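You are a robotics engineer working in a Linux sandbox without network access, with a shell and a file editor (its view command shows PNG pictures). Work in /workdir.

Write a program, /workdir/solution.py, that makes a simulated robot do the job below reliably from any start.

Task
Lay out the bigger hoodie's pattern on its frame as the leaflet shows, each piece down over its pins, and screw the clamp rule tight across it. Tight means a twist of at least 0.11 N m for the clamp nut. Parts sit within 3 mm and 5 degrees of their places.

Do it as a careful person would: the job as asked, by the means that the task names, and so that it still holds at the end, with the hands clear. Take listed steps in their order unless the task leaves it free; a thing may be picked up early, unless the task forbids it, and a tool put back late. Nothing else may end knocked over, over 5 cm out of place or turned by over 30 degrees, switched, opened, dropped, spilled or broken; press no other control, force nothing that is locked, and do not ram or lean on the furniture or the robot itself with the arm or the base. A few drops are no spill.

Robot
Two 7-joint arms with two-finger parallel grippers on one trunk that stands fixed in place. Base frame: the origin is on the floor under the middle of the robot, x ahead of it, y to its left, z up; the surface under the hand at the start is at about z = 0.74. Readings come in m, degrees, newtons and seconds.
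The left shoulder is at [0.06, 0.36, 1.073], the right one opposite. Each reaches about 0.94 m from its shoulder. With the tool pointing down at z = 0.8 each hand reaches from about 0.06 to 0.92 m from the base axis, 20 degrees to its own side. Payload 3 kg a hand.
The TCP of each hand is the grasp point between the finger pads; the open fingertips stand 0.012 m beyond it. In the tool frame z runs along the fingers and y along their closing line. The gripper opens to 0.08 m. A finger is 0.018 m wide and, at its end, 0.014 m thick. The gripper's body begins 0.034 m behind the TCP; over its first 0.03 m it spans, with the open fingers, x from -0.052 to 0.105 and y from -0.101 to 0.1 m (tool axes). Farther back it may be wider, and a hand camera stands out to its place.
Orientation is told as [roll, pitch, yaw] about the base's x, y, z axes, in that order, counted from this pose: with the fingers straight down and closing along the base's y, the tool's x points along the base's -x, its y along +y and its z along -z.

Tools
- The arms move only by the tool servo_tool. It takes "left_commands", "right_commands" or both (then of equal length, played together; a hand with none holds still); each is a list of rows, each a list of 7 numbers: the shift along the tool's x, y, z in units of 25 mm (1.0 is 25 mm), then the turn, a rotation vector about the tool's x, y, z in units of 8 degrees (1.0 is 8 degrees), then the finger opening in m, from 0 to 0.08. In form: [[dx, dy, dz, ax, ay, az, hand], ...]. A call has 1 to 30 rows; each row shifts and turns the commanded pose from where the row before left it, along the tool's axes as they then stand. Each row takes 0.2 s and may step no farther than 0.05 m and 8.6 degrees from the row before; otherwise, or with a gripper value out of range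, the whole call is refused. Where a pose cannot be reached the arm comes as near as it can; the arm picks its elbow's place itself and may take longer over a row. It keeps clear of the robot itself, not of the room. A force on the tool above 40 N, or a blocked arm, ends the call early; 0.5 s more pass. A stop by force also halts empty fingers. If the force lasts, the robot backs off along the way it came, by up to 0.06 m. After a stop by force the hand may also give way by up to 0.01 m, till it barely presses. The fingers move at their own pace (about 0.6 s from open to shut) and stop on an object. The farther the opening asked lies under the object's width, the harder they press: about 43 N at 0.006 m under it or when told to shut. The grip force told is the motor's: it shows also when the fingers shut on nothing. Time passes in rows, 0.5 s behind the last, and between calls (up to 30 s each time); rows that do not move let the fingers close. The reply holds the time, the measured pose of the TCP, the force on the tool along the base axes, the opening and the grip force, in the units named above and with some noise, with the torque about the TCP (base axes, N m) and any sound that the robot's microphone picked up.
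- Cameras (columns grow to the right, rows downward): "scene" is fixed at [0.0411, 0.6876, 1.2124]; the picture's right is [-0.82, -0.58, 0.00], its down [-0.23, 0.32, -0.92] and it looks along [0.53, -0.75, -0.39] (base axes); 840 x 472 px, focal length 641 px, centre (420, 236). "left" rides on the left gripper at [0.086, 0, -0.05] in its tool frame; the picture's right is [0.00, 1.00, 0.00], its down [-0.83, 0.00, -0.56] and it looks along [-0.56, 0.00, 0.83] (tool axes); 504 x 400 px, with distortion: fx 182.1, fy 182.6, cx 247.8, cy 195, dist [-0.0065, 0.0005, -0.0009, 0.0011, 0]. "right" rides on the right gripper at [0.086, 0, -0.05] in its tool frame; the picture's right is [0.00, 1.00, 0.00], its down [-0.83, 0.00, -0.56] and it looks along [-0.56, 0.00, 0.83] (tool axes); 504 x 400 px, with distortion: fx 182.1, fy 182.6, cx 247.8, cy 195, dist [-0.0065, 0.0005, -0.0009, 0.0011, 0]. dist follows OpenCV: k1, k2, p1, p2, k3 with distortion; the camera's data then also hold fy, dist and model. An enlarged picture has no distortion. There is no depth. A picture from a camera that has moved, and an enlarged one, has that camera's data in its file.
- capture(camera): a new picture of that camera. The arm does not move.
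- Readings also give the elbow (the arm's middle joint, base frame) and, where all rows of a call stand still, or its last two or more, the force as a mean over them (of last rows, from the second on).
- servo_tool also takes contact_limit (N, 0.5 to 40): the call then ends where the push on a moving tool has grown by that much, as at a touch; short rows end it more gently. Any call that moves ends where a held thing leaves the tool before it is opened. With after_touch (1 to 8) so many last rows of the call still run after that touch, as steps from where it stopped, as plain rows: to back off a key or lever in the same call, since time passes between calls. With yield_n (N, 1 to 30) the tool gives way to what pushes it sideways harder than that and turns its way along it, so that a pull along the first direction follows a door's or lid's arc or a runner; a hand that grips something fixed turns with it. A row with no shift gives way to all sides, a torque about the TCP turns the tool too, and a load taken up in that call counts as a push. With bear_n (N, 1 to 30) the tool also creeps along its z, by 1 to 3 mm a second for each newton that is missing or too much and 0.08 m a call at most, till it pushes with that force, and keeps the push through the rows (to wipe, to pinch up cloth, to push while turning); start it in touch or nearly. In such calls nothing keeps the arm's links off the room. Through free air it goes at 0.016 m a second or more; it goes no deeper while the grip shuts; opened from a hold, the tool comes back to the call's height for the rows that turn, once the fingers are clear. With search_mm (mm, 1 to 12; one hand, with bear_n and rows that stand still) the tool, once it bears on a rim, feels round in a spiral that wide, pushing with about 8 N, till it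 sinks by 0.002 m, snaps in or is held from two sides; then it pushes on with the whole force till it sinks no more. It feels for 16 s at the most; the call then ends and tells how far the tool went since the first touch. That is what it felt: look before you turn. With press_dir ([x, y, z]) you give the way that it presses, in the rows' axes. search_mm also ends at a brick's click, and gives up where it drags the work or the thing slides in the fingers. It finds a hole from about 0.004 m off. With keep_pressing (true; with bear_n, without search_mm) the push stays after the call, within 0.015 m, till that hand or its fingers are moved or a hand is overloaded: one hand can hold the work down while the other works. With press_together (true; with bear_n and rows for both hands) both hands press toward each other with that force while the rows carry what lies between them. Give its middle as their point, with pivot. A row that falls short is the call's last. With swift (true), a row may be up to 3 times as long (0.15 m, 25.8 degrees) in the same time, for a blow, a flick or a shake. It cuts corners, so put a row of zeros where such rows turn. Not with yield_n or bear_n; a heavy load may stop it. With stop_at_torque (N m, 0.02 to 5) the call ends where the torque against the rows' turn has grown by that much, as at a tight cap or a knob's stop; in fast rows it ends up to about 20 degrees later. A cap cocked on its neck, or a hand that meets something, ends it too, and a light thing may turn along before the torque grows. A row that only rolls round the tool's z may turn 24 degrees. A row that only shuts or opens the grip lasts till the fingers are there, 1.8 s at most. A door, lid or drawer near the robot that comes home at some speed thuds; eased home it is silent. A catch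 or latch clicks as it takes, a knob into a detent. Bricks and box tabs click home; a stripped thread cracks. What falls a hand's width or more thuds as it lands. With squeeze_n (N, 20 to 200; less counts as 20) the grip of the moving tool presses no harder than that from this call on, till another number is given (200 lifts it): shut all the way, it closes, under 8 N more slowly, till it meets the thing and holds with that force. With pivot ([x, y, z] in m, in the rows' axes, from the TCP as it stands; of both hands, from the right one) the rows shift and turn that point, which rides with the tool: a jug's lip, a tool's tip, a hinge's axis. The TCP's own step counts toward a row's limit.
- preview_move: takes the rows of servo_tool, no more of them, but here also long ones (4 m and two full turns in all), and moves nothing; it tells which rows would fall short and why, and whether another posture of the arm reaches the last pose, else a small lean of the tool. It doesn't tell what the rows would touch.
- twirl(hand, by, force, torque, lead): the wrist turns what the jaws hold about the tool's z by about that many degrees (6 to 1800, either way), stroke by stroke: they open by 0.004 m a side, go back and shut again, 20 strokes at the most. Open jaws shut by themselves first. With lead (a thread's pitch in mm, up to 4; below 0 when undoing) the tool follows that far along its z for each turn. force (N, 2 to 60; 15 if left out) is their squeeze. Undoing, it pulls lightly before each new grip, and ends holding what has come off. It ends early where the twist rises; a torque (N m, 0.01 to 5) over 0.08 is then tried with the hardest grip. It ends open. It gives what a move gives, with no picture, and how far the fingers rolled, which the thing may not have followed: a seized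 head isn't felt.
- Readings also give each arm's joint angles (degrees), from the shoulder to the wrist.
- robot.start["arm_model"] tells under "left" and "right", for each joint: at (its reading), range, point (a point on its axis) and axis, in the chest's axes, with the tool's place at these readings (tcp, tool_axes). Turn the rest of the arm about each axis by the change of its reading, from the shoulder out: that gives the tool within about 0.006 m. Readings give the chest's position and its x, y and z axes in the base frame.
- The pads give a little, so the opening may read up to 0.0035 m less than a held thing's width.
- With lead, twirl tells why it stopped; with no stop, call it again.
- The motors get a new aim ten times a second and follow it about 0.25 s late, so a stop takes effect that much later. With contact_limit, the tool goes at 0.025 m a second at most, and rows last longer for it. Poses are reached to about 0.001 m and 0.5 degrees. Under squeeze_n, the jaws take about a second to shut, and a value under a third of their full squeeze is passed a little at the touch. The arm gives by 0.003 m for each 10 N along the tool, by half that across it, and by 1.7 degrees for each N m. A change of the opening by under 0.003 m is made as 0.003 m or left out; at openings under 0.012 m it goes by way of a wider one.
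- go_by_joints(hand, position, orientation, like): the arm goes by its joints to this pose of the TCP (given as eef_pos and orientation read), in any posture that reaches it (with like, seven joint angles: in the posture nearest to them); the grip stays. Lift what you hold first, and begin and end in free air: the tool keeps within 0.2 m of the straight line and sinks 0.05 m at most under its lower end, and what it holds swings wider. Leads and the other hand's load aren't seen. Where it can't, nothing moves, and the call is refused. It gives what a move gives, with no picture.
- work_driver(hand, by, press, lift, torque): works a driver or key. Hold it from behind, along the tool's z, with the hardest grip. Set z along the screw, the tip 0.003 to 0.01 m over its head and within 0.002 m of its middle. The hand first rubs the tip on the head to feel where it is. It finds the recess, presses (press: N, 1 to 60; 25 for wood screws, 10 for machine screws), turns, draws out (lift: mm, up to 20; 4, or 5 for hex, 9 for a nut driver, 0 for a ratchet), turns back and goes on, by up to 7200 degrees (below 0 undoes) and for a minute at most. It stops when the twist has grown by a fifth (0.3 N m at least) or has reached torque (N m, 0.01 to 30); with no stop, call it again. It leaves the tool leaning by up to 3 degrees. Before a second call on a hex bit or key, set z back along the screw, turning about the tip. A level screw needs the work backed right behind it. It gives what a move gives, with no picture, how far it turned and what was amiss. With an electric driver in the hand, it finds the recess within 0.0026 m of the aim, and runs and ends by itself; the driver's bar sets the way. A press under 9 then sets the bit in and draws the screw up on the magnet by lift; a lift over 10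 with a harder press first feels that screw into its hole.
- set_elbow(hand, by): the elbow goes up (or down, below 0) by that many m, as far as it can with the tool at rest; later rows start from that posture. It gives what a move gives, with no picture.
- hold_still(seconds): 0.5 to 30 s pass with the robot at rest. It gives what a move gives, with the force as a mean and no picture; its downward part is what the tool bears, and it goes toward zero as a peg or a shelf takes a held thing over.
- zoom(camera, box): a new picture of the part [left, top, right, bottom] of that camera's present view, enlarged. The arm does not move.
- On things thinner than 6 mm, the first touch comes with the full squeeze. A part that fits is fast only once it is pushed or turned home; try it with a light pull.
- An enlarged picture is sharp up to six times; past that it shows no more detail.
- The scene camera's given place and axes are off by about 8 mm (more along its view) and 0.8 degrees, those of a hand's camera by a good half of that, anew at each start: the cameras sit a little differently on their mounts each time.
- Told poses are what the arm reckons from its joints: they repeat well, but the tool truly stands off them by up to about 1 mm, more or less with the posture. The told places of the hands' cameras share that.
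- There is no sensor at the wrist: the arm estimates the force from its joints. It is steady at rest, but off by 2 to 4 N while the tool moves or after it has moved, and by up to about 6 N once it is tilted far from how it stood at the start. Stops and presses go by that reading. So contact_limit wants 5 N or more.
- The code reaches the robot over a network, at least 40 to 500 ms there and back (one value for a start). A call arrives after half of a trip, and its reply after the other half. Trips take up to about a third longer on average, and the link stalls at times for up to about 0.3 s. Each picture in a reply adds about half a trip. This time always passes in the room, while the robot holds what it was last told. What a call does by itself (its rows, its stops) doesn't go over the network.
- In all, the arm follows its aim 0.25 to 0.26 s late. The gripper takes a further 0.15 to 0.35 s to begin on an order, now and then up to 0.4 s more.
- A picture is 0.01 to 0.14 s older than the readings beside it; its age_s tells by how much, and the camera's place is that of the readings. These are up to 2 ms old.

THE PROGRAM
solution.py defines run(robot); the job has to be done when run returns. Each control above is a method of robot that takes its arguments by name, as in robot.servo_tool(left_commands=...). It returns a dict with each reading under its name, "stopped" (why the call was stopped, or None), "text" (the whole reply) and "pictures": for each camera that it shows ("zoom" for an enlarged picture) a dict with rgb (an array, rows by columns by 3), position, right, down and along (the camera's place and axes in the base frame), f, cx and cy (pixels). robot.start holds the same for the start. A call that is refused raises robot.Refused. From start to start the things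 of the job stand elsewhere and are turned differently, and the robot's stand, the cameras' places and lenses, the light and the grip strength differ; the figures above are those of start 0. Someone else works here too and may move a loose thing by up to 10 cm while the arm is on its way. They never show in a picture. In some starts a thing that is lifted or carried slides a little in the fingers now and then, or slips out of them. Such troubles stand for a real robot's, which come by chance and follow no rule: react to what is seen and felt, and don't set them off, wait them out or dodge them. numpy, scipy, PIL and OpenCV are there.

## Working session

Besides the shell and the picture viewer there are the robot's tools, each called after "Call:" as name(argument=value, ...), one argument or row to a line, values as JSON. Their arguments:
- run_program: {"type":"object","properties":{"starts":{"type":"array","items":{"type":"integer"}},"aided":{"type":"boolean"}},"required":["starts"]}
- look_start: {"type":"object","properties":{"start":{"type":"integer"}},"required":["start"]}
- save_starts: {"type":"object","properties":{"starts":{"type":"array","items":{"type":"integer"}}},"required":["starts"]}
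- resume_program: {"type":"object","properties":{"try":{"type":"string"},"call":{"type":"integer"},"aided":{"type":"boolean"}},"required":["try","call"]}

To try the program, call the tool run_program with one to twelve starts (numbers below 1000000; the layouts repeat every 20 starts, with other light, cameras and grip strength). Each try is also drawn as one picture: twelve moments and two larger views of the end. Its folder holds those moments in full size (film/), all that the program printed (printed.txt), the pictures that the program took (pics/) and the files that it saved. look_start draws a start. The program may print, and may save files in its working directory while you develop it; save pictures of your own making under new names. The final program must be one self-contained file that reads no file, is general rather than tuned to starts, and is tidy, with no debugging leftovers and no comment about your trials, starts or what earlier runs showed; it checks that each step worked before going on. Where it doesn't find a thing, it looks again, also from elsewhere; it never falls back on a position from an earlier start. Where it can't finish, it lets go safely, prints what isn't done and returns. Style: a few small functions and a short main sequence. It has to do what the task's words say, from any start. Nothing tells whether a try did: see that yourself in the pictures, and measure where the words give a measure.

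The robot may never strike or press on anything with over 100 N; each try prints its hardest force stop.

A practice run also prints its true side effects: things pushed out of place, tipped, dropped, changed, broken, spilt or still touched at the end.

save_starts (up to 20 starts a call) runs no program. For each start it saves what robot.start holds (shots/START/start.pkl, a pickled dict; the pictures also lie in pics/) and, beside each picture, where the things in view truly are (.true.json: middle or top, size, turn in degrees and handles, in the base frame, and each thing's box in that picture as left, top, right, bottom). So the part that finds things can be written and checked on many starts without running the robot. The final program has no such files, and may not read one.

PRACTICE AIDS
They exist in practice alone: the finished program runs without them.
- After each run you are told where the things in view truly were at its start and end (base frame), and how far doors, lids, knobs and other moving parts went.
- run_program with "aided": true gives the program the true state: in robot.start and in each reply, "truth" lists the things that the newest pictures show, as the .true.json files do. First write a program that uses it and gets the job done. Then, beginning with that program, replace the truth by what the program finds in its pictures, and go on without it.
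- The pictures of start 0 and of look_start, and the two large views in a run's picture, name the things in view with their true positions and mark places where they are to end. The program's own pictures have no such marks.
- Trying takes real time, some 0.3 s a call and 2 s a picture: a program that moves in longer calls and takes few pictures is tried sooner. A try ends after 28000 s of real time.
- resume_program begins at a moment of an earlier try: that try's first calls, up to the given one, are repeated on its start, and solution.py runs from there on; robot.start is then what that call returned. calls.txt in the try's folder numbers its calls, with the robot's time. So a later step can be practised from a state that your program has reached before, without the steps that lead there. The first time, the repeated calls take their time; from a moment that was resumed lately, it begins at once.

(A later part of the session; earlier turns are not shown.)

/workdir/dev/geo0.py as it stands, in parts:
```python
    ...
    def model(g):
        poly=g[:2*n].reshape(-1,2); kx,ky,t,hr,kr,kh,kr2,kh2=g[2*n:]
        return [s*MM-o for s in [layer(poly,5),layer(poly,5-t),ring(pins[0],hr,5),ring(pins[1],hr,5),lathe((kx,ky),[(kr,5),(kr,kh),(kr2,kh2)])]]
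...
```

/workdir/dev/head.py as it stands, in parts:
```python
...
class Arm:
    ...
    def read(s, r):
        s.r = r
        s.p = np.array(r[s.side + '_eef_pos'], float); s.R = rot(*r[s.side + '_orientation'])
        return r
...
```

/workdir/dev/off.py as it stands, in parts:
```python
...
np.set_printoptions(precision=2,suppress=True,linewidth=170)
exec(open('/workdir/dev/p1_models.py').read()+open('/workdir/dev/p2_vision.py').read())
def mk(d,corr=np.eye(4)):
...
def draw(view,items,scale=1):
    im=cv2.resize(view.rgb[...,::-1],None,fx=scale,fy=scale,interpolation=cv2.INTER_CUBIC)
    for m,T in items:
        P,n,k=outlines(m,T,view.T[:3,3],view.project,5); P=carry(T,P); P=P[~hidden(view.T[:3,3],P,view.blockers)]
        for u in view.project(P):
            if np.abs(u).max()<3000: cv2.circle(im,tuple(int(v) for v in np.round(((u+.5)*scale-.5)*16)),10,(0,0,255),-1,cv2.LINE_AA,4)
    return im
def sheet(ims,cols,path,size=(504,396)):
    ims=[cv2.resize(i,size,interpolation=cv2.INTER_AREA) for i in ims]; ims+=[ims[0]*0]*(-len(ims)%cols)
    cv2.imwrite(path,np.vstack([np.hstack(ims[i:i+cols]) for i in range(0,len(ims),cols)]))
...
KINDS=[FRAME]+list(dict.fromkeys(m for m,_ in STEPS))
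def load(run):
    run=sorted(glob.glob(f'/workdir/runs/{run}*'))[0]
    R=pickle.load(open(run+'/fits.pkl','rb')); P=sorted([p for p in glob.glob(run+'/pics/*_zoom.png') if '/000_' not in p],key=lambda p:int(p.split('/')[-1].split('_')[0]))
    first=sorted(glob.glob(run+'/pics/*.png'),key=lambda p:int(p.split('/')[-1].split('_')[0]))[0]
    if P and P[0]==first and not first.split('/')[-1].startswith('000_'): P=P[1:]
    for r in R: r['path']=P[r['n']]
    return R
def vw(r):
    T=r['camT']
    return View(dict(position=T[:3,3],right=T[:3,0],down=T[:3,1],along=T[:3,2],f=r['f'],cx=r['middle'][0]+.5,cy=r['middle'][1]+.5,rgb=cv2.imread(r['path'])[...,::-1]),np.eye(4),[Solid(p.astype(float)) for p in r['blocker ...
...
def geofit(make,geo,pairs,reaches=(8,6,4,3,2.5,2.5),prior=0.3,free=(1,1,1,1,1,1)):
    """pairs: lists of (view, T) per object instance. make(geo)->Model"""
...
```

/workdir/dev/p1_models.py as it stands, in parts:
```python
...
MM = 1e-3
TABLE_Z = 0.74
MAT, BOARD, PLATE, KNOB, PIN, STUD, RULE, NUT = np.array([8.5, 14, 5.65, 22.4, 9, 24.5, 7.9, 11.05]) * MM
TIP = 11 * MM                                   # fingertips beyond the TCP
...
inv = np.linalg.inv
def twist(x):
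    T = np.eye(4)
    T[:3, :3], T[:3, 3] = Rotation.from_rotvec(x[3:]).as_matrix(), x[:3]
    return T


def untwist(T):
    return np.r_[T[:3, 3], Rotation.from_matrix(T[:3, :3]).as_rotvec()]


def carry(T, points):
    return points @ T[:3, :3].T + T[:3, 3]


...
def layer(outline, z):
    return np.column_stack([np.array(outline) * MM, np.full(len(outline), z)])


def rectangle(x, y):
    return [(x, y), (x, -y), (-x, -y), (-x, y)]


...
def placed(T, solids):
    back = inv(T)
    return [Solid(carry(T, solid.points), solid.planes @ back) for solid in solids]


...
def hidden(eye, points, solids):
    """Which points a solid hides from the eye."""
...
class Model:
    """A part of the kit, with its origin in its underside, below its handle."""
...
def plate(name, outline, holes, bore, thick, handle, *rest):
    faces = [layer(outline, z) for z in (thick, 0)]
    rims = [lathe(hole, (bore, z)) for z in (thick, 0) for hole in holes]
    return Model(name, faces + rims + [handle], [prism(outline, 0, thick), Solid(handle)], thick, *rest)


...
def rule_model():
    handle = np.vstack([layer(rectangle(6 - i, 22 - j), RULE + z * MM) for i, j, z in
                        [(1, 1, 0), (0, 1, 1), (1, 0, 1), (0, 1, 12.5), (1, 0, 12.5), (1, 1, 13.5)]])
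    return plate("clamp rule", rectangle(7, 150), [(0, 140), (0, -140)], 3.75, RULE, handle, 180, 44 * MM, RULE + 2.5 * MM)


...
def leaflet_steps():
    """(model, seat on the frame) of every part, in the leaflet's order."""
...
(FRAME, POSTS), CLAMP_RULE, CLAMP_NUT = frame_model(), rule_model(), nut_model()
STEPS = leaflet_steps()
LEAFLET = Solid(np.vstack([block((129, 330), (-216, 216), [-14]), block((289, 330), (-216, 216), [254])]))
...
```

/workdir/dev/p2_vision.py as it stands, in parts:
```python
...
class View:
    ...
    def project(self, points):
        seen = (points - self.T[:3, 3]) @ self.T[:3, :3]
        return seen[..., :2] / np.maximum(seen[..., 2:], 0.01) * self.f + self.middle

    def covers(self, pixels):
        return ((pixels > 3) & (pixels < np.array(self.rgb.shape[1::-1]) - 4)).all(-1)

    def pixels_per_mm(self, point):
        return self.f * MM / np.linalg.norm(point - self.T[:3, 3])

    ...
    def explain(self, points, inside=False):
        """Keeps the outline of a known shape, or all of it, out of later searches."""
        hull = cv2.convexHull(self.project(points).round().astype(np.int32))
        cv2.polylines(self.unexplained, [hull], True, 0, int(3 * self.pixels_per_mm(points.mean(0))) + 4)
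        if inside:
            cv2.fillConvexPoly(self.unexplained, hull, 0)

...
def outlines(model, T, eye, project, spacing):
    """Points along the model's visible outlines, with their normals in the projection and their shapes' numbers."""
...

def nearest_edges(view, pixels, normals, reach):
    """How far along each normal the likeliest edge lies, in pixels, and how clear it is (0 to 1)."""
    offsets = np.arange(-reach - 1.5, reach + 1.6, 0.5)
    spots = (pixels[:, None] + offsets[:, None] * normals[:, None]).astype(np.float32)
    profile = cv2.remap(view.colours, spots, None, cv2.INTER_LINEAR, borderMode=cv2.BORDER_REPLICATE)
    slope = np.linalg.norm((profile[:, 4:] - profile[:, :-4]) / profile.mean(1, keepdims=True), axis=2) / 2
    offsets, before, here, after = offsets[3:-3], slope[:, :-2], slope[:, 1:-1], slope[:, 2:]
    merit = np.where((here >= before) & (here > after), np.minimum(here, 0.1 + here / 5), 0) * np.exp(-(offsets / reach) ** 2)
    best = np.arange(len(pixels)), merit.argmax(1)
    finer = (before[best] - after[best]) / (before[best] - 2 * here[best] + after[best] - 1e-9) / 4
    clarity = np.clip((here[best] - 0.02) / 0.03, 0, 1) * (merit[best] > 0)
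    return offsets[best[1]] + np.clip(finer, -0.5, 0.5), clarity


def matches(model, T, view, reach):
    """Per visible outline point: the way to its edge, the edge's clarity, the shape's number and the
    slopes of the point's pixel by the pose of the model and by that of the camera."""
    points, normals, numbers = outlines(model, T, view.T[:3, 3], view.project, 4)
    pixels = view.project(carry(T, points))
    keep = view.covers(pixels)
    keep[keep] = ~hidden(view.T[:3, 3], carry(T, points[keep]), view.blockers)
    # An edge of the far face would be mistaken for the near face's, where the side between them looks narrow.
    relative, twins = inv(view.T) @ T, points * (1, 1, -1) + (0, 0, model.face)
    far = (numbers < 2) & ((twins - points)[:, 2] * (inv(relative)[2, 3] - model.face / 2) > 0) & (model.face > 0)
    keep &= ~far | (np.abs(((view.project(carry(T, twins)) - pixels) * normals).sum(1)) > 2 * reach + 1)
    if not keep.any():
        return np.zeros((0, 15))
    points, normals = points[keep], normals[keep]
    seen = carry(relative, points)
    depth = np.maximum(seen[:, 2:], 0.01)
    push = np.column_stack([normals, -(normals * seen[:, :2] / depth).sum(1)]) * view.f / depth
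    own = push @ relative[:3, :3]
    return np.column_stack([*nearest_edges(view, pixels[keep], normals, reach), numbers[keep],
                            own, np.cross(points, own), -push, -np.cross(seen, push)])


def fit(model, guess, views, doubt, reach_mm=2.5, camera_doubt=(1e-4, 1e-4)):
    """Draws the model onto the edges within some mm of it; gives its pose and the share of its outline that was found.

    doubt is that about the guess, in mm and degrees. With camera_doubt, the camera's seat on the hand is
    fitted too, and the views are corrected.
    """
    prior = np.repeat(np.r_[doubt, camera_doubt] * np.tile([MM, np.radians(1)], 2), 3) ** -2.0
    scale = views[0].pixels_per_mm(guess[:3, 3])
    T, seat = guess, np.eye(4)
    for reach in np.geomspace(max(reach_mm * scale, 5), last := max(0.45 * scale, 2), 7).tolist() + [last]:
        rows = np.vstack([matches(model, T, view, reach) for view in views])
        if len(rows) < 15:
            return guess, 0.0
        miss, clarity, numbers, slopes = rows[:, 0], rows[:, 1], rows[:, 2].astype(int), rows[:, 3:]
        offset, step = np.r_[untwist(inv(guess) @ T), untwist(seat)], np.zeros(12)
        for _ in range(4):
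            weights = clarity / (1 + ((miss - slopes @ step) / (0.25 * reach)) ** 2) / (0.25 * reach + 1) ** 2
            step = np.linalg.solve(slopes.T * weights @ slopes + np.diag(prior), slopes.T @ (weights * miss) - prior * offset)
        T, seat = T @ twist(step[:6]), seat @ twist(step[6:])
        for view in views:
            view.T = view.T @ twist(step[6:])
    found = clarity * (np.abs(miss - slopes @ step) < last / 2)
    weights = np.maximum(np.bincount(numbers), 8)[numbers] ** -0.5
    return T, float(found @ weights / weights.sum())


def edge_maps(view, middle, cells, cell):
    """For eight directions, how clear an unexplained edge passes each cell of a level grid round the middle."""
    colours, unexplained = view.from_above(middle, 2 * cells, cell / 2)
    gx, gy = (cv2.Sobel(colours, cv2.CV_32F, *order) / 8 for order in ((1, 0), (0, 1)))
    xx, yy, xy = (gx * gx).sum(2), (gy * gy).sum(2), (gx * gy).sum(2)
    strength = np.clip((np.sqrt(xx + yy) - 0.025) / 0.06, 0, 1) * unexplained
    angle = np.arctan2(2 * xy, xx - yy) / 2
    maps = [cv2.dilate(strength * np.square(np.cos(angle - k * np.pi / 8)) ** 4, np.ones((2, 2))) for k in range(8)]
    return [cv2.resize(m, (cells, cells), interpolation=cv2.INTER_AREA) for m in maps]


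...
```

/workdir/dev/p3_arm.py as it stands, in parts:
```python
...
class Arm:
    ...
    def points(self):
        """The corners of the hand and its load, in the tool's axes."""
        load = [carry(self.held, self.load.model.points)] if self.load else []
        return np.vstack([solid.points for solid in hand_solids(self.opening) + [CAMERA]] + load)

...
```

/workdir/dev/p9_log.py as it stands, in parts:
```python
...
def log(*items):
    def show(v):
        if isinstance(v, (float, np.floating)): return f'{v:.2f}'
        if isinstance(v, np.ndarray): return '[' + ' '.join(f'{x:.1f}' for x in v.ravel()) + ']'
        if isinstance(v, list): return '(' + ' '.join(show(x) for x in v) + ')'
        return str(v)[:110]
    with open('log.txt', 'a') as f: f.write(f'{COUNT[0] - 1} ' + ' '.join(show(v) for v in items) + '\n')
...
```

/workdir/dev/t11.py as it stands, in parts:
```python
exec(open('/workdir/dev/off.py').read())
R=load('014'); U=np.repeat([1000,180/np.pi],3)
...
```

View /workdir/tmp/a.png

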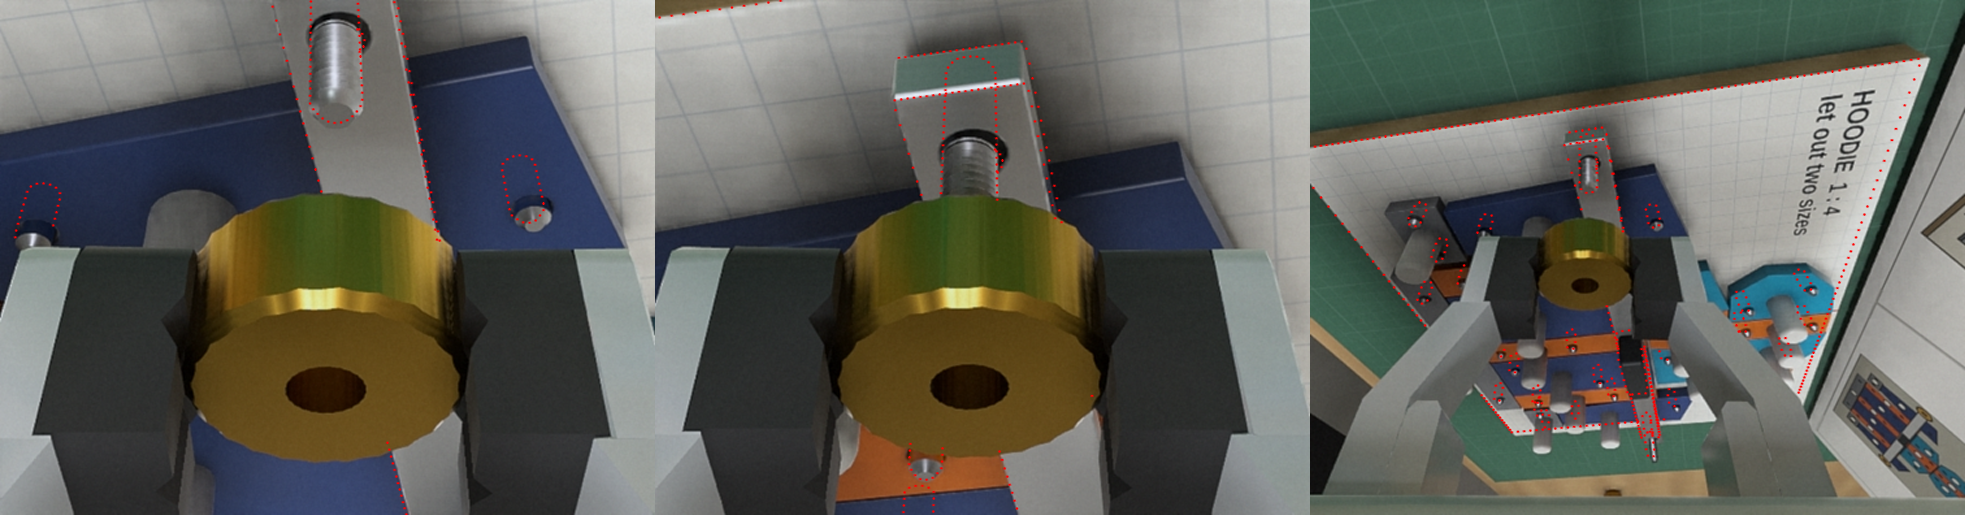

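```bash
cd /workdir; python3 - <<'E'
s=open('dev/p2_vision.py').read()
s=s.replace("    scale = views[0].pixels_per_mm(guess[:3, 3])\n","    scale = views[0].pixels_per_mm(carry(guess, np.vstack(model.shapes)))\n")
s=s.replace("""    def pixels_per_mm(self, point):
        return self.f * MM / np.linalg.norm(point - self.T[:3, 3])""","""    def pixels_per_mm(self, points):
        return self.f * MM / np.linalg.norm(points - self.T[:3, 3], axis=1).min()""")
s=s.replace("self.pixels_per_mm(points.mean(0))","self.pixels_per_mm(points)")
open('dev/p2_vision.py','w').write(s)
E
cat > dev/t12.py <<'E'
exec(open('/workdir/dev/off.py').read())
R=load('014'); U=np.repeat([1000,180/np.pi],3)
last=lambda n:[r for r in R if r['n']==n][-1]
rng=np.random.default_rng(0)
for n in (95,175,241,263,285,367,395,431,435):
    r=last(n); assert r['kind']==0; v=vw(r); ref=r['T']
    for _ in range(4): ref,q0=fit(FRAME,ref,[v],(6,1.5),6)
    out=[]
    for sched in [(3,),(6,),(10,),(8,3)]:
        errs=[]; t=time.time(); rng=np.random.default_rng(n)
        for k in range(8):
            d=rng.normal(size=3); T=ref@twist(np.r_[d/np.linalg.norm(d)*5*MM,rng.normal(size=3)*np.radians(.4)])
            for s in sched: T,q=fit(FRAME,T,[v],(s,1.5),s)
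            errs.append(np.abs(carry(T,FRAME.points)-carry(ref,FRAME.points)).max()/MM)
        out.append(f'{np.median(errs):.1f}/{max(errs):.1f}')
    print(n,round(r['q'],2),round(q0,2),untwist(inv(r['T'])@ref)*U,out,round((time.time()-t)/16,2))
E
python3 dev/t12.py
```

```text
95 0.92 0.93 [ 0.01 -0.01 -0.01  0.   -0.    0.  ] ['4.9/10.1', '1.5/5.9', '0.0/0.0', '0.0/0.0'] 0.04
175 0.84 0.85 [-0.  0.  0. -0. -0.  0.] ['2.7/9.0', '0.0/5.6', '0.0/4.6', '0.0/5.6'] 0.08
241 0.9 0.9 [ 0.  0. -0.  0. -0. -0.] ['6.5/10.6', '0.0/7.3', '0.0/0.0', '0.0/0.0'] 0.11
263 0.69 0.69 [-0.   -0.02  0.01  0.02  0.    0.  ] ['4.7/9.0', '4.8/7.7', '3.6/4.9', '3.6/5.1'] 0.1
285 0.73 0.72 [-0.02 -0.01 -0.    0.   -0.    0.  ] ['6.6/9.9', '4.9/9.5', '0.0/4.7', '0.0/7.4'] 0.11
367 0.53 0.54 [ 2.05  0.9   2.27 -0.34  0.18 -0.12] ['4.1/5.7', '0.1/5.9', '0.0/6.1', '0.0/5.5'] 0.14
395 0.54 0.62 [ 2.25  1.3   2.07 -0.15 -0.01  0.01] ['3.6/6.5', '3.3/3.7', '1.4/3.4', '0.0/3.6'] 0.14
431 0.56 0.58 [ 1.3   0.93  2.54 -0.43 -0.67  0.44] ['4.5/7.0', '0.0/0.2', '0.0/0.0', '0.0/0.0'] 0.15
435 0.7 0.7 [ 0.  0. -0.  0. -0. -0.] ['5.9/8.2', '0.1/5.5', '0.0/5.3', '0.0/4.8'] 0.13
```

```bash
cd /workdir; python3 - <<'E'
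s=open('dev/p2_vision.py').read()
a=s.index("def matches("); b=s.index("def edge_maps")
s=s[:a]+'''def matches(model, T, view, reach):
    """Per visible outline point: the reach, the way to its edge, the edge's clarity, the shape's number and
    the slopes of the point's pixel by the pose of the model and by that of the camera."""
    points, normals, numbers = outlines(model, T, view.T[:3, 3], view.project, 4)
    pixels = view.project(carry(T, points))
    keep = view.covers(pixels)
    keep[keep] = ~hidden(view.T[:3, 3], carry(T, points[keep]), view.blockers)
    # An edge of the far face would be mistaken for the near face's, where the side between them looks narrow.
    relative, twins = inv(view.T) @ T, points * (1, 1, -1) + (0, 0, model.face)
    far = (numbers < 2) & ((twins - points)[:, 2] * (inv(relative)[2, 3] - model.face / 2) > 0) & (model.face > 0)
    keep &= ~far | (np.abs(((view.project(carry(T, twins)) - pixels) * normals).sum(1)) > 2 * reach + 1)
    if not keep.any():
        return np.zeros((0, 16))
    points, normals = points[keep], normals[keep]
    seen = carry(relative, points)
    depth = np.maximum(seen[:, 2:], 0.01)
    push = np.column_stack([normals, -(normals * seen[:, :2] / depth).sum(1)]) * view.f / depth
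    own = push @ relative[:3, :3]
    return np.column_stack([np.full(len(points), reach), *nearest_edges(view, pixels[keep], normals, reach), numbers[keep],
                            own, np.cross(points, own), -push, -np.cross(seen, push)])


def fit(model, guess, views, doubt, reach_mm=2.5, camera_doubt=(1e-4, 1e-4)):
    """Draws the model onto the edges within reach of it; gives its pose and the share of its outline that was found.

    doubt is that about the guess, in mm and degrees, for all of the model's axes or for each. With
    camera_doubt, the camera's seat on the hand is fitted too, and the views are corrected.
    """
    prior = (np.r_[np.repeat(doubt, 6 // len(doubt)), np.repeat(camera_doubt, 3)] * np.tile(np.repeat([MM, np.radians(1)], 3), 2)) ** -2.0
    scales = np.array([view.pixels_per_mm(carry(guess, np.vstack(model.shapes))) for view in views])
    T, seat, finest = guess, np.eye(4), np.maximum(0.45 * scales, 2)
    for reaches in [*np.geomspace(np.maximum(reach_mm * scales, 5), finest, 7), finest]:
        rows = np.vstack([matches(model, T, view, reach) for view, reach in zip(views, reaches)])
        if len(rows) < 15:
            return guess, 0.0
        (reach, miss, clarity, numbers), slopes = rows[:, :4].T, rows[:, 4:]
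        offset, step = np.r_[untwist(inv(guess) @ T), untwist(seat)], np.zeros(12)
        for _ in range(4):
            weights = clarity / (1 + ((miss - slopes @ step) / (0.25 * reach)) ** 2) / (0.25 * reach + 1) ** 2
            step = np.linalg.solve(slopes.T * weights @ slopes + np.diag(prior), slopes.T @ (weights * miss) - prior * offset)
        T, seat = T @ twist(step[:6]), seat @ twist(step[6:])
        for view in views:
            view.T = view.T @ twist(step[6:])
    found = clarity * (np.abs(miss - slopes @ step) < reach / 2)
    weights = np.maximum(np.bincount(numbers.astype(int)), 8)[numbers.astype(int)] ** -0.5
    return T, float(found @ weights / weights.sum())


'''+s[b:]
open('dev/p2_vision.py','w').write(s)
E
cat > dev/t12.py <<'E'
exec(open('/workdir/dev/off.py').read())
R=load('014'); U=np.repeat([1000,180/np.pi],3)
last=lambda n:[r for r in R if r['n']==n][-1]
B=Model('board',FRAME.shapes[:1],FRAME.solids)
for n in (95,175,241,263,285,367,395,431,435):
    r=last(n); assert r['kind']==0; v=vw(r); ref=r['T']
    ref,_=fit(B,ref,[v],(6,1.5),8); ref,q0=fit(FRAME,ref,[v],(3,1.5),1.5)
    out=[]
    for s in [6,10,14]:
        errs=[]; qs=[]; rng=np.random.default_rng(n)
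        for k in range(8):
            d=rng.normal(size=3); T=ref@twist(np.r_[d/np.linalg.norm(d)*5*MM,rng.normal(size=3)*np.radians(.4)])
            T,q=fit(B,T,[v],(3,.5),s); qs.append(q); T,_=fit(FRAME,T,[v],(3,1.5),1.5)
            errs.append(np.abs(carry(T,FRAME.points)-carry(ref,FRAME.points)).max()/MM)
        out.append(f'{np.median(errs):.1f}/{max(errs):.1f} q{np.median(qs):.2f}/{qs[np.argmax(errs)]:.2f}')
    print(n,round(r['q'],2),round(q0,2),untwist(inv(r['T'])@ref)*U,out)
E
python3 dev/t12.py
```

```text
95 0.92 0.93 [ 0.   -0.   -0.01  0.   -0.    0.  ] ['3.0/8.7 q0.98/0.35', '0.0/7.3 q1.00/0.94', '0.0/7.1 q1.00/0.95']
175 0.84 0.85 [-0.  0. -0.  0. -0.  0.] ['0.0/8.4 q0.97/0.80', '0.0/0.0 q0.98/0.99', '0.0/0.0 q0.98/0.94']
241 0.9 0.9 [ 0.   -0.    0.01 -0.    0.01  0.  ] ['0.0/8.3 q0.99/0.92', '0.0/0.0 q0.99/0.99', '0.0/0.0 q0.99/1.00']
263 0.69 0.69 [ 0. -0.  0.  0. -0. -0.] ['0.0/2.7 q1.00/0.28', '0.0/0.7 q1.00/0.97', '0.0/0.7 q0.99/0.97']
285 0.73 0.75 [-0.    0.01 -0.   -0.   -0.   -0.  ] ['7.0/9.2 q0.65/0.34', '0.1/7.2 q0.94/0.65', '0.0/5.4 q0.94/0.64']
367 0.53 0.56 [ 2.04  0.9   2.27 -0.34  0.18 -0.12] ['0.0/5.9 q0.99/0.87', '0.0/5.9 q0.99/0.87', '0.0/5.9 q0.99/0.87']
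395 0.54 0.62 [ 2.26  1.3   2.07 -0.15 -0.01  0.01] ['0.2/4.7 q1.00/1.00', '0.0/4.7 q1.00/1.00', '0.0/0.0 q1.00/1.00']
431 0.56 0.58 [ 1.31  0.92  2.54 -0.43 -0.66  0.44] ['0.0/0.0 q0.98/0.98', '0.0/0.0 q0.98/0.98', '0.0/0.0 q0.98/0.98']
435 0.7 0.71 [-0.    0.    0.01 -0.    0.01 -0.01] ['3.3/7.4 q0.93/0.94', '0.0/5.2 q0.99/0.79', '0.0/5.0 q0.99/0.76']
```

```bash
cd /workdir; python3 - <<'E'
s=open('dev/p2_vision.py').read()
s=s.replace('''def nearest_edges(view, pixels, normals, reach):
    """How far along each normal the likeliest edge lies, in pixels, and how clear it is (0 to 1)."""''','''def nearest_edges(view, pixels, normals, reach, pale=False):
    """How far along each normal the likeliest edge lies, in pixels, and how clear it is (0 to 1).

    Of a pale thing, only edges count that are darker outside than inside."""''')
s=s.replace('''    slope = np.linalg.norm((profile[:, 4:] - profile[:, :-4]) / profile.mean(1, keepdims=True), axis=2) / 2
''','''    fall = (profile[:, :-4] - profile[:, 4:]) / profile.mean(1, keepdims=True) / 2
    slope = np.maximum(fall.min(2), 0) if pale else np.linalg.norm(fall, axis=2)
''')
s=s.replace("*nearest_edges(view, pixels[keep], normals, reach), numbers[keep],","*nearest_edges(view, pixels[keep], normals, reach, model is BARE_BOARD), numbers[keep],")
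open('dev/p2_vision.py','w').write(s)
s=open('dev/p1_models.py').read()
s=s.replace("STEPS = leaflet_steps()",'BARE_BOARD = Model("board", FRAME.shapes[:1], FRAME.solids)\nSTEPS = leaflet_steps()')
open('dev/p1_models.py','w').write(s)
E
sed -i 's/^B=Model.*/B=BARE_BOARD/' dev/t12.py; python3 dev/t12.py
```

```text
95 0.92 0.93 [ 0. -0. -0.  0. -0.  0.] ['0.0/0.0 q1.00/0.66', '0.0/6.4 q1.00/0.88', '0.0/0.0 q1.00/1.00']
175 0.84 0.86 [-0.01  0.    0.   -0.   -0.01 -0.  ] ['0.0/0.0 q0.98/0.93', '0.0/0.0 q0.98/0.99', '0.0/0.0 q0.98/0.93']
241 0.9 0.9 [-0. -0.  0. -0.  0.  0.] ['0.0/0.0 q0.96/0.97', '0.0/0.1 q0.96/0.97', '0.0/0.0 q0.96/0.97']
263 0.69 0.7 [ 0.    0.02 -0.02 -0.01  0.   -0.  ] ['0.1/2.7 q0.99/0.23', '0.1/0.8 q0.99/0.95', '0.1/0.7 q0.99/0.95']
285 0.73 0.73 [-0.01 -0.01 -0.01  0.   -0.   -0.01] ['0.3/5.1 q0.78/0.63', '0.1/0.5 q0.92/0.91', '0.1/0.4 q0.92/0.91']
367 0.53 0.56 [ 2.04  0.9   2.27 -0.34  0.18 -0.11] ['0.0/2.7 q0.99/0.98', '0.0/0.0 q0.99/0.99', '0.0/0.0 q0.99/0.99']
395 0.54 0.62 [ 2.26  1.3   2.07 -0.15 -0.01  0.01] ['0.0/0.0 q1.00/1.00', '0.0/0.0 q1.00/1.00', '0.0/0.0 q1.00/1.00']
431 0.56 0.58 [ 1.31  0.92  2.54 -0.43 -0.66  0.44] ['0.0/0.0 q0.98/0.98', '0.0/0.0 q0.98/0.98', '0.0/0.0 q0.98/0.98']
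435 0.7 0.71 [-0.    0.    0.01 -0.    0.01 -0.01] ['0.0/7.4 q0.97/0.60', '0.0/0.0 q0.97/0.97', '0.0/0.0 q0.97/0.97']
```

```bash
cd /workdir; cat > dev/t11.py <<'E'
exec(open('/workdir/dev/off.py').read())
R=load('014'); U=np.repeat([1000,180/np.pi],3)
last=lambda n:[r for r in R if r['n']==n][-1]
seat=STEPS[16][1]; vs=[]
for n in (366,382,394,410,420,430,432,434):
    w=vw(last(n+1)); c=vw(last(n)); c.blockers=w.blockers
    F=last(n+1)['T']; F,q=fit(BARE_BOARD,F,[w],(3,.5),14); F1,q1=fit(FRAME,F,[w],(3,1.5),1.5); F2,q2=fit(FRAME,F,[w,c],(3,1.5),1.5)
    print(n,round(q,2),round(q1,2),round(q2,2),(carry(inv(F1)@F2,np.array([-.001,.14,.024]))-[-.001,.14,.024])/MM)
    for v in (w,c):
        v.blockers=list(w.blockers[:8])+placed(last(n)['T'],CLAMP_NUT.solids)+placed(F2,POSTS[:2]); vs.append((v,F2@seat))
def make(g):
    t,W,L,hr,hd,a,b,h=g
    handle=np.vstack([layer(rectangle(a-i,b-j),(t+z)*MM) for i,j,z in [(1,1,0),(0,1,1),(1,0,1),(0,1,h-1),(1,0,h-1),(1,1,h)]])
    return plate('r',rectangle(W,L),[(0,hd),(0,-hd)],hr,t*MM,handle)
geo,per,med=geofit(make,[7,7,150,3.75,140,6,22,13.5],[vs],reaches=(8,6,4,3,2.5,2.5),free=(1,1,0,0,0,1)); print(geo,med); print(per/MM)
m=make(geo); ims=[]
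for v,T in [vs[i] for i in (1,15,14)]:
    im=draw(v,[(m,T@twist(per[0])),(FRAME,T@inv(seat))],1.3); ims.append(im)
sheet(ims,3,'tmp/a.png',(655,515))
E
python3 dev/t11.py
```

```text
366 0.98 0.56 0.59 [0.02 0.01 0.06]
382 0.98 0.58 0.57 [0.14 0.01 0.04]
394 1.0 0.62 0.66 [-0.12  0.    0.01]
410 0.98 0.61 0.63 [0.03 0.   0.04]
420 0.98 0.59 0.58 [ 0.1  -0.01  0.04]
430 0.98 0.57 0.57 [ 0.19 -0.01  0.03]
432 0.96 0.67 0.68 [-0.02  0.02  0.04]
434 0.97 0.7 0.73 [0.11 0.01 0.  ]
[  6.36   6.99 149.22   3.74 140.04   5.76  20.75  14.06] 0.2747427869403689
[[ 0.56 -0.16  0.    0.   -0.    1.24]]
```

View /workdir/tmp/a.png

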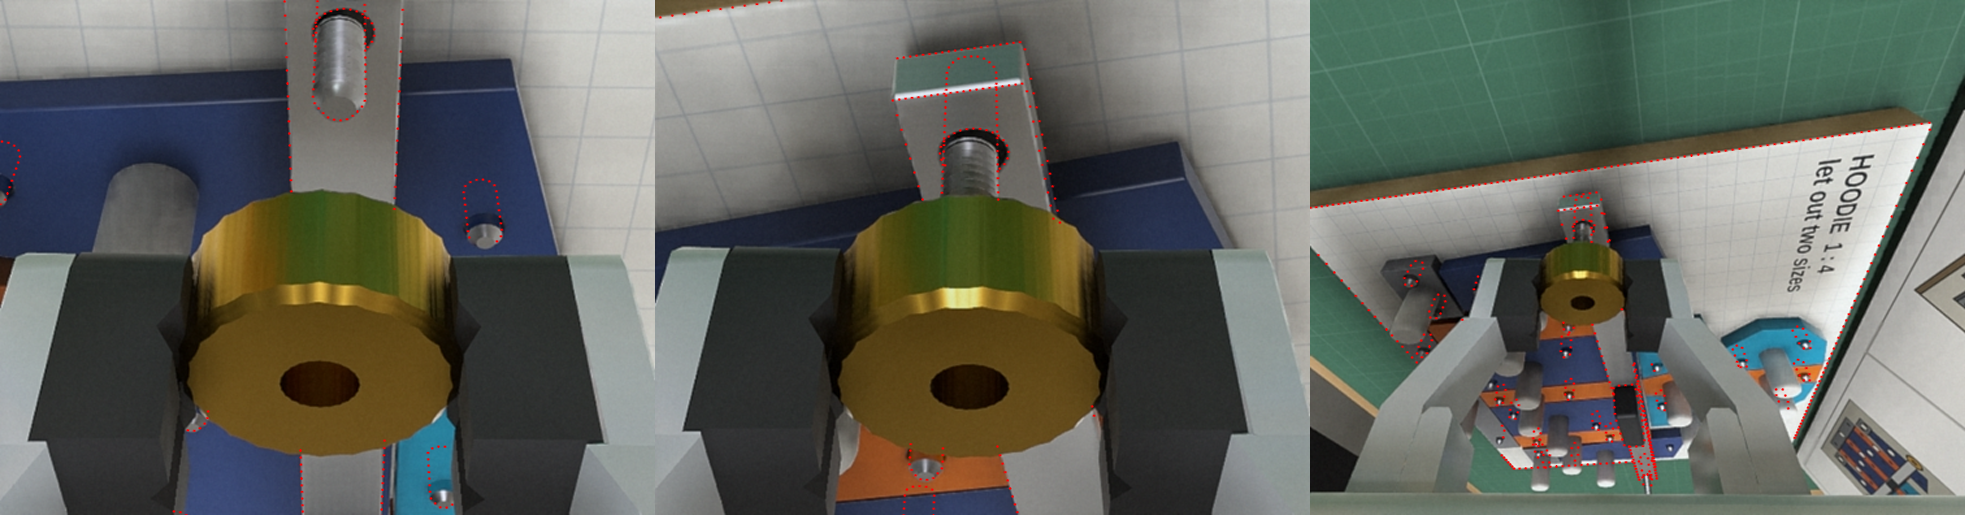

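```bash
cd /workdir; python3 - <<'E'
s=open('dev/p1_models.py').read()
s=s.replace("24.5, 7.9, 11.05]","24.5, 6.3, 11.05]").replace("(0, 1, 12.5), (1, 0, 12.5), (1, 1, 13.5)","(0, 1, 13), (1, 0, 13), (1, 1, 14)").replace("rectangle(7, 150)","rectangle(7, 149.7)")
open('dev/p1_models.py','w').write(s)
E
cat > dev/t13.py <<'E'
exec(open('/workdir/dev/off.py').read())
R=load('014'); U=np.repeat([1000,180/np.pi],3)
last=lambda n:[r for r in R if r['n']==n][-1]
for l in open('runs/014_start0/log.txt'):
    if ' width ' in l:
        n=int(l.split()[0]); r=last(n); m=KINDS[r['kind']]
        T,q=fit(m,r['T'],[vw(r),vw(last(n-2))],(4,6)); H=inv(r['tool'])@T; out=[]
        for k in (1,2,4):
            h=last(n+k)
            if h['kind']!=r['kind']: continue
            T2,q2=fit(m,h['tool']@H,[vw(h)],(2,5) if m is not CLAMP_RULE else (2,.02,2,.02,5,.3)); d=(inv(h['tool'])@T2-H)[:3,3]/MM
            ray=(inv(h['tool'])@h['camT'])[:3,3]-H[:3,3]; ray/=-np.linalg.norm(ray)
            out.append('%5.1f %5.1f %5.1f q%.2f'%(d@ray,d[1],d@np.cross(ray,[0,1,0]),q2))
        print(n,m.name[:10].ljust(10),r['side'][0],'%.2f'%q,H[:3,3]/MM,' | '.join(out))
E
python3 dev/t13.py
```

```text
92 hood gusse l 0.91 [ 0.59  0.46 23.01]   0.4  -0.9   1.0 q0.95 |   0.0  -0.4   0.9 q0.73 |   0.3  -0.8   1.1 q0.70
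102 neck inser r 0.84 [ 0.67  0.45 22.73]   1.1  -0.3   0.2 q0.93 |   1.1  -0.1   0.5 q0.92 |   1.4  -0.2   0.5 q0.85
112 centre str r 0.96 [-0.33 -1.01 21.99]   1.1   1.2  -0.3 q0.89 |   1.4   0.9  -0.4 q0.91 |   1.3   0.9  -0.6 q0.89
124 front      r 0.94 [ 0.36 -0.79 21.85]   0.5   0.7  -0.6 q0.67 |   1.6   1.1  -1.0 q0.91 |   1.0   0.8  -1.1 q0.94
136 front      l 0.94 [ 0.97 -0.57 22.67]   0.1   0.8   0.8 q0.84 |  -1.9  -0.0   0.4 q0.60 |  -1.7  -0.5   0.1 q0.57
146 hood half  r 0.93 [ 0.46 -0.76 22.53]   1.0   0.6  -0.0 q0.81 |   1.1   1.1   0.5 q0.83 |   1.2   1.0   0.5 q0.79
156 hood half  l 0.91 [ 0.89 -0.36 23.25]   0.4   0.7   1.1 q0.92 |  -0.2   0.9   0.8 q0.94 |  -0.1   0.5   0.9 q0.85
168 yoke       l 0.93 [-0.79 -0.88 22.22]   0.4   1.0  -1.3 q0.96 |  -0.1   0.9  -1.4 q0.95 |   0.1   1.0  -1.7 q0.91
182 yoke       r 0.96 [ 2.08  1.09 22.25]   2.3  -1.6   1.1 q0.92 |   2.5  -0.9   1.0 q0.95 |   1.8  -1.0   1.0 q0.84
192 hem band   r 0.86 [-0.07  0.82 21.27]   1.0  -1.5  -1.6 q0.71 |   1.4  -0.8  -0.8 q0.84 |   1.3  -1.0  -1.1 q0.83
204 side panel l 0.91 [-1.45  0.42 23.58]  -2.6  -0.4   0.2 q0.88 |  -2.6  -0.4   0.2 q0.97 |  -2.7  -0.5   0.4 q0.96
214 side panel r 0.87 [ 1.56 -1.04 20.98]   3.9   1.1   0.0 q0.84 |   1.9   1.0   0.0 q0.68 |   3.3   0.9   0.2 q0.89
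224 cuff       l 0.85 [-1.1   0.19 22.16]  -0.2  -0.6  -0.6 q0.95 |  -1.5   0.2  -0.8 q0.85 |  -1.2  -0.2  -1.0 q0.72
234 cuff       r 0.79 [-0.38  1.35 21.58]   1.4  -1.5  -1.2 q0.86 |   1.3  -1.1  -0.9 q0.87 |   1.3  -1.6  -0.9 q0.87
248 sleeve     l 0.96 [-1.67  0.89 21.57]   0.4  -0.4  -1.5 q0.76 |  -0.7  -1.5  -1.6 q0.82 |  -1.0  -1.6  -1.4 q0.83
258 sleeve     r 0.93 [ 0.49  0.71 21.98]   1.5  -0.8  -0.3 q0.83 |   1.1  -0.3   0.3 q0.87 |   1.0  -0.6   0.0 q0.88
274 clamp rule r 0.74 [-1.11  0.68 20.19]  -1.5   0.0  -0.2 q0.62 |   1.2  -0.0  -0.2 q0.72 |   1.2  -0.0  -0.1 q0.75
298 clamp rule r 0.73 [-0.72  0.46 19.89]   3.3   0.0   0.6 q0.80 |   2.6   0.0   0.5 q0.72 |   2.5   0.0   0.2 q0.78
316 clamp rule r 0.70 [-0.09  0.02 19.41]   4.4   0.0   0.0 q0.78 |   4.1   0.0  -0.5 q0.72 |   3.3   0.0  -0.5 q0.70
346 clamp rule r 0.86 [-1.03  1.02 20.9 ]   0.9   0.0   0.7 q0.83 |   1.4   0.0   0.3 q0.83 |   1.0   0.0   0.4 q0.82
364 clamp nut  l 0.87 [ 1.39 -1.34 13.04]   2.9   1.1   0.0 q0.94 |   2.2   1.8  -0.2 q0.94 |   0.0  -1.7   0.1 q0.07
380 clamp nut  l 0.91 [ 0.31 -1.07 13.36]   1.0   0.6   0.2 q0.96 |   0.8   1.7   0.6 q0.92 |  -0.1  -2.3   0.3 q0.07
390 clamp nut  l 0.92 [-0.02  0.03 13.63]   0.8   0.3   0.7 q0.96 |   0.4   0.1   0.7 q0.96 |   0.7   0.3   0.3 q0.94
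408 clamp nut  l 0.94 [ 0.39 -0.65 13.68]   0.4   0.6   0.5 q0.98 |   1.0   0.9   0.9 q0.95 |  -0.5  -2.3   0.3 q0.07
418 clamp nut  l 0.93 [ 0.7   0.63 13.86]   0.2  -0.4   0.5 q0.97 |   0.3  -0.2   1.0 q0.94 |  -0.3   2.0   0.6 q0.05
428 clamp nut  l 0.94 [ 1.01 -0.53 13.4 ]   1.1  -0.4   0.8 q0.95 |   0.5   0.8   0.8 q0.96 |   0.5   0.7   0.7 q0.94
```

```bash
cd /workdir; python3 - <<'E'
import re
side=name=held=None
for l in open('runs/014_start0/log.txt'):
    w=l.split()
    if int(w[0])>265: break
    if w[1]=='plan': side=w[3]
    if w[1]=='held': held=re.findall(r'\[.*?\]',l)[1]; q=w[2]
    if w[1]=='down': down=re.findall(r'\[.*?\]',l)[0]
    if w[1]=='lies': print(w[0],side[0],q,'held',held,'down',down,'lies',re.findall(r'\[.*?\]',l)[0])
E
```

```text
99 l 0.68 held [-0.4 -0.4 22.4] down [0.5 -0.4 0.2 -0.3 -0.0 -0.2] lies [0.0 -0.3 0.2 0.0 -1.2 -0.1]
109 r 0.79 held [-0.7 0.3 23.2] down [0.3 0.2 -0.0 0.1 -0.3 -0.5] lies [0.1 -0.4 -0.0 -0.1 0.3 0.8]
121 r 0.89 held [-1.3 -0.3 23.1] down [0.2 -0.3 0.3 0.6 -0.3 0.5] lies [-0.1 0.1 0.6 -0.1 -0.7 0.4]
133 r 0.93 held [-0.2 0.0 23.5] down [0.5 0.1 0.7 -0.1 0.1 0.1] lies [0.3 0.2 0.2 -0.3 0.3 0.2]
143 l 0.91 held [0.5 0.2 21.9] down [-0.5 0.1 0.6 -0.3 0.1 0.3] lies [-0.1 0.2 0.4 -0.1 0.2 0.3]
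153 r 0.65 held [-0.8 0.2 23.1] down [-0.1 0.2 0.3 -0.5 0.0 0.2] lies [-0.3 -0.3 0.1 -0.2 0.2 0.2]
165 l 0.80 held [0.2 0.3 22.8] down [0.2 0.3 0.3 -0.4 0.2 -0.0] lies [0.3 0.1 -0.0 0.2 0.1 -0.4]
179 l 0.80 held [0.3 0.0 23.4] down [0.4 0.2 0.9 0.2 0.5 -0.8] lies [0.4 -0.1 0.4 -0.1 0.1 0.2]
189 r 0.77 held [-0.0 0.1 22.8] down [0.4 -0.7 0.7 -0.1 -0.3 0.2] lies [0.3 -0.2 0.0 -0.0 -0.3 -0.1]
201 r 0.82 held [-0.3 -0.4 23.2] down [0.5 -0.7 0.3 -0.0 -0.1 0.2] lies [0.6 -0.2 0.5 -0.1 -0.8 -0.1]
211 l 0.97 held [0.5 -0.1 21.5] down [0.3 0.1 0.2 -0.3 0.2 -0.2] lies [-0.2 0.2 0.6 -0.4 0.4 -0.4]
221 r 0.89 held [-1.3 -0.1 23.1] down [-0.2 -0.1 0.8 -0.5 -0.0 0.1] lies [-0.1 0.2 -0.0 -0.1 0.1 0.1]
231 l 0.74 held [1.3 0.1 21.9] down [-0.1 0.1 1.4 0.6 -0.5 0.0] lies [-0.2 -0.1 0.8 -0.3 -0.0 0.0]
245 r 0.79 held [-0.9 0.2 22.8] down [0.3 0.2 1.0 -0.1 0.2 -0.0] lies [0.2 0.4 0.8 0.2 -0.2 0.0]
255 l 0.85 held [0.1 -0.7 22.0] down [-0.2 -0.4 1.3 -1.6 -0.2 -0.1] lies [-0.1 -0.3 0.9 -0.8 0.3 -0.1]
265 r 0.87 held [-0.3 0.1 22.6] down [-0.8 0.2 0.9 -0.7 0.5 -0.3] lies [-0.3 -0.1 0.6 0.4 0.2 0.0]
```

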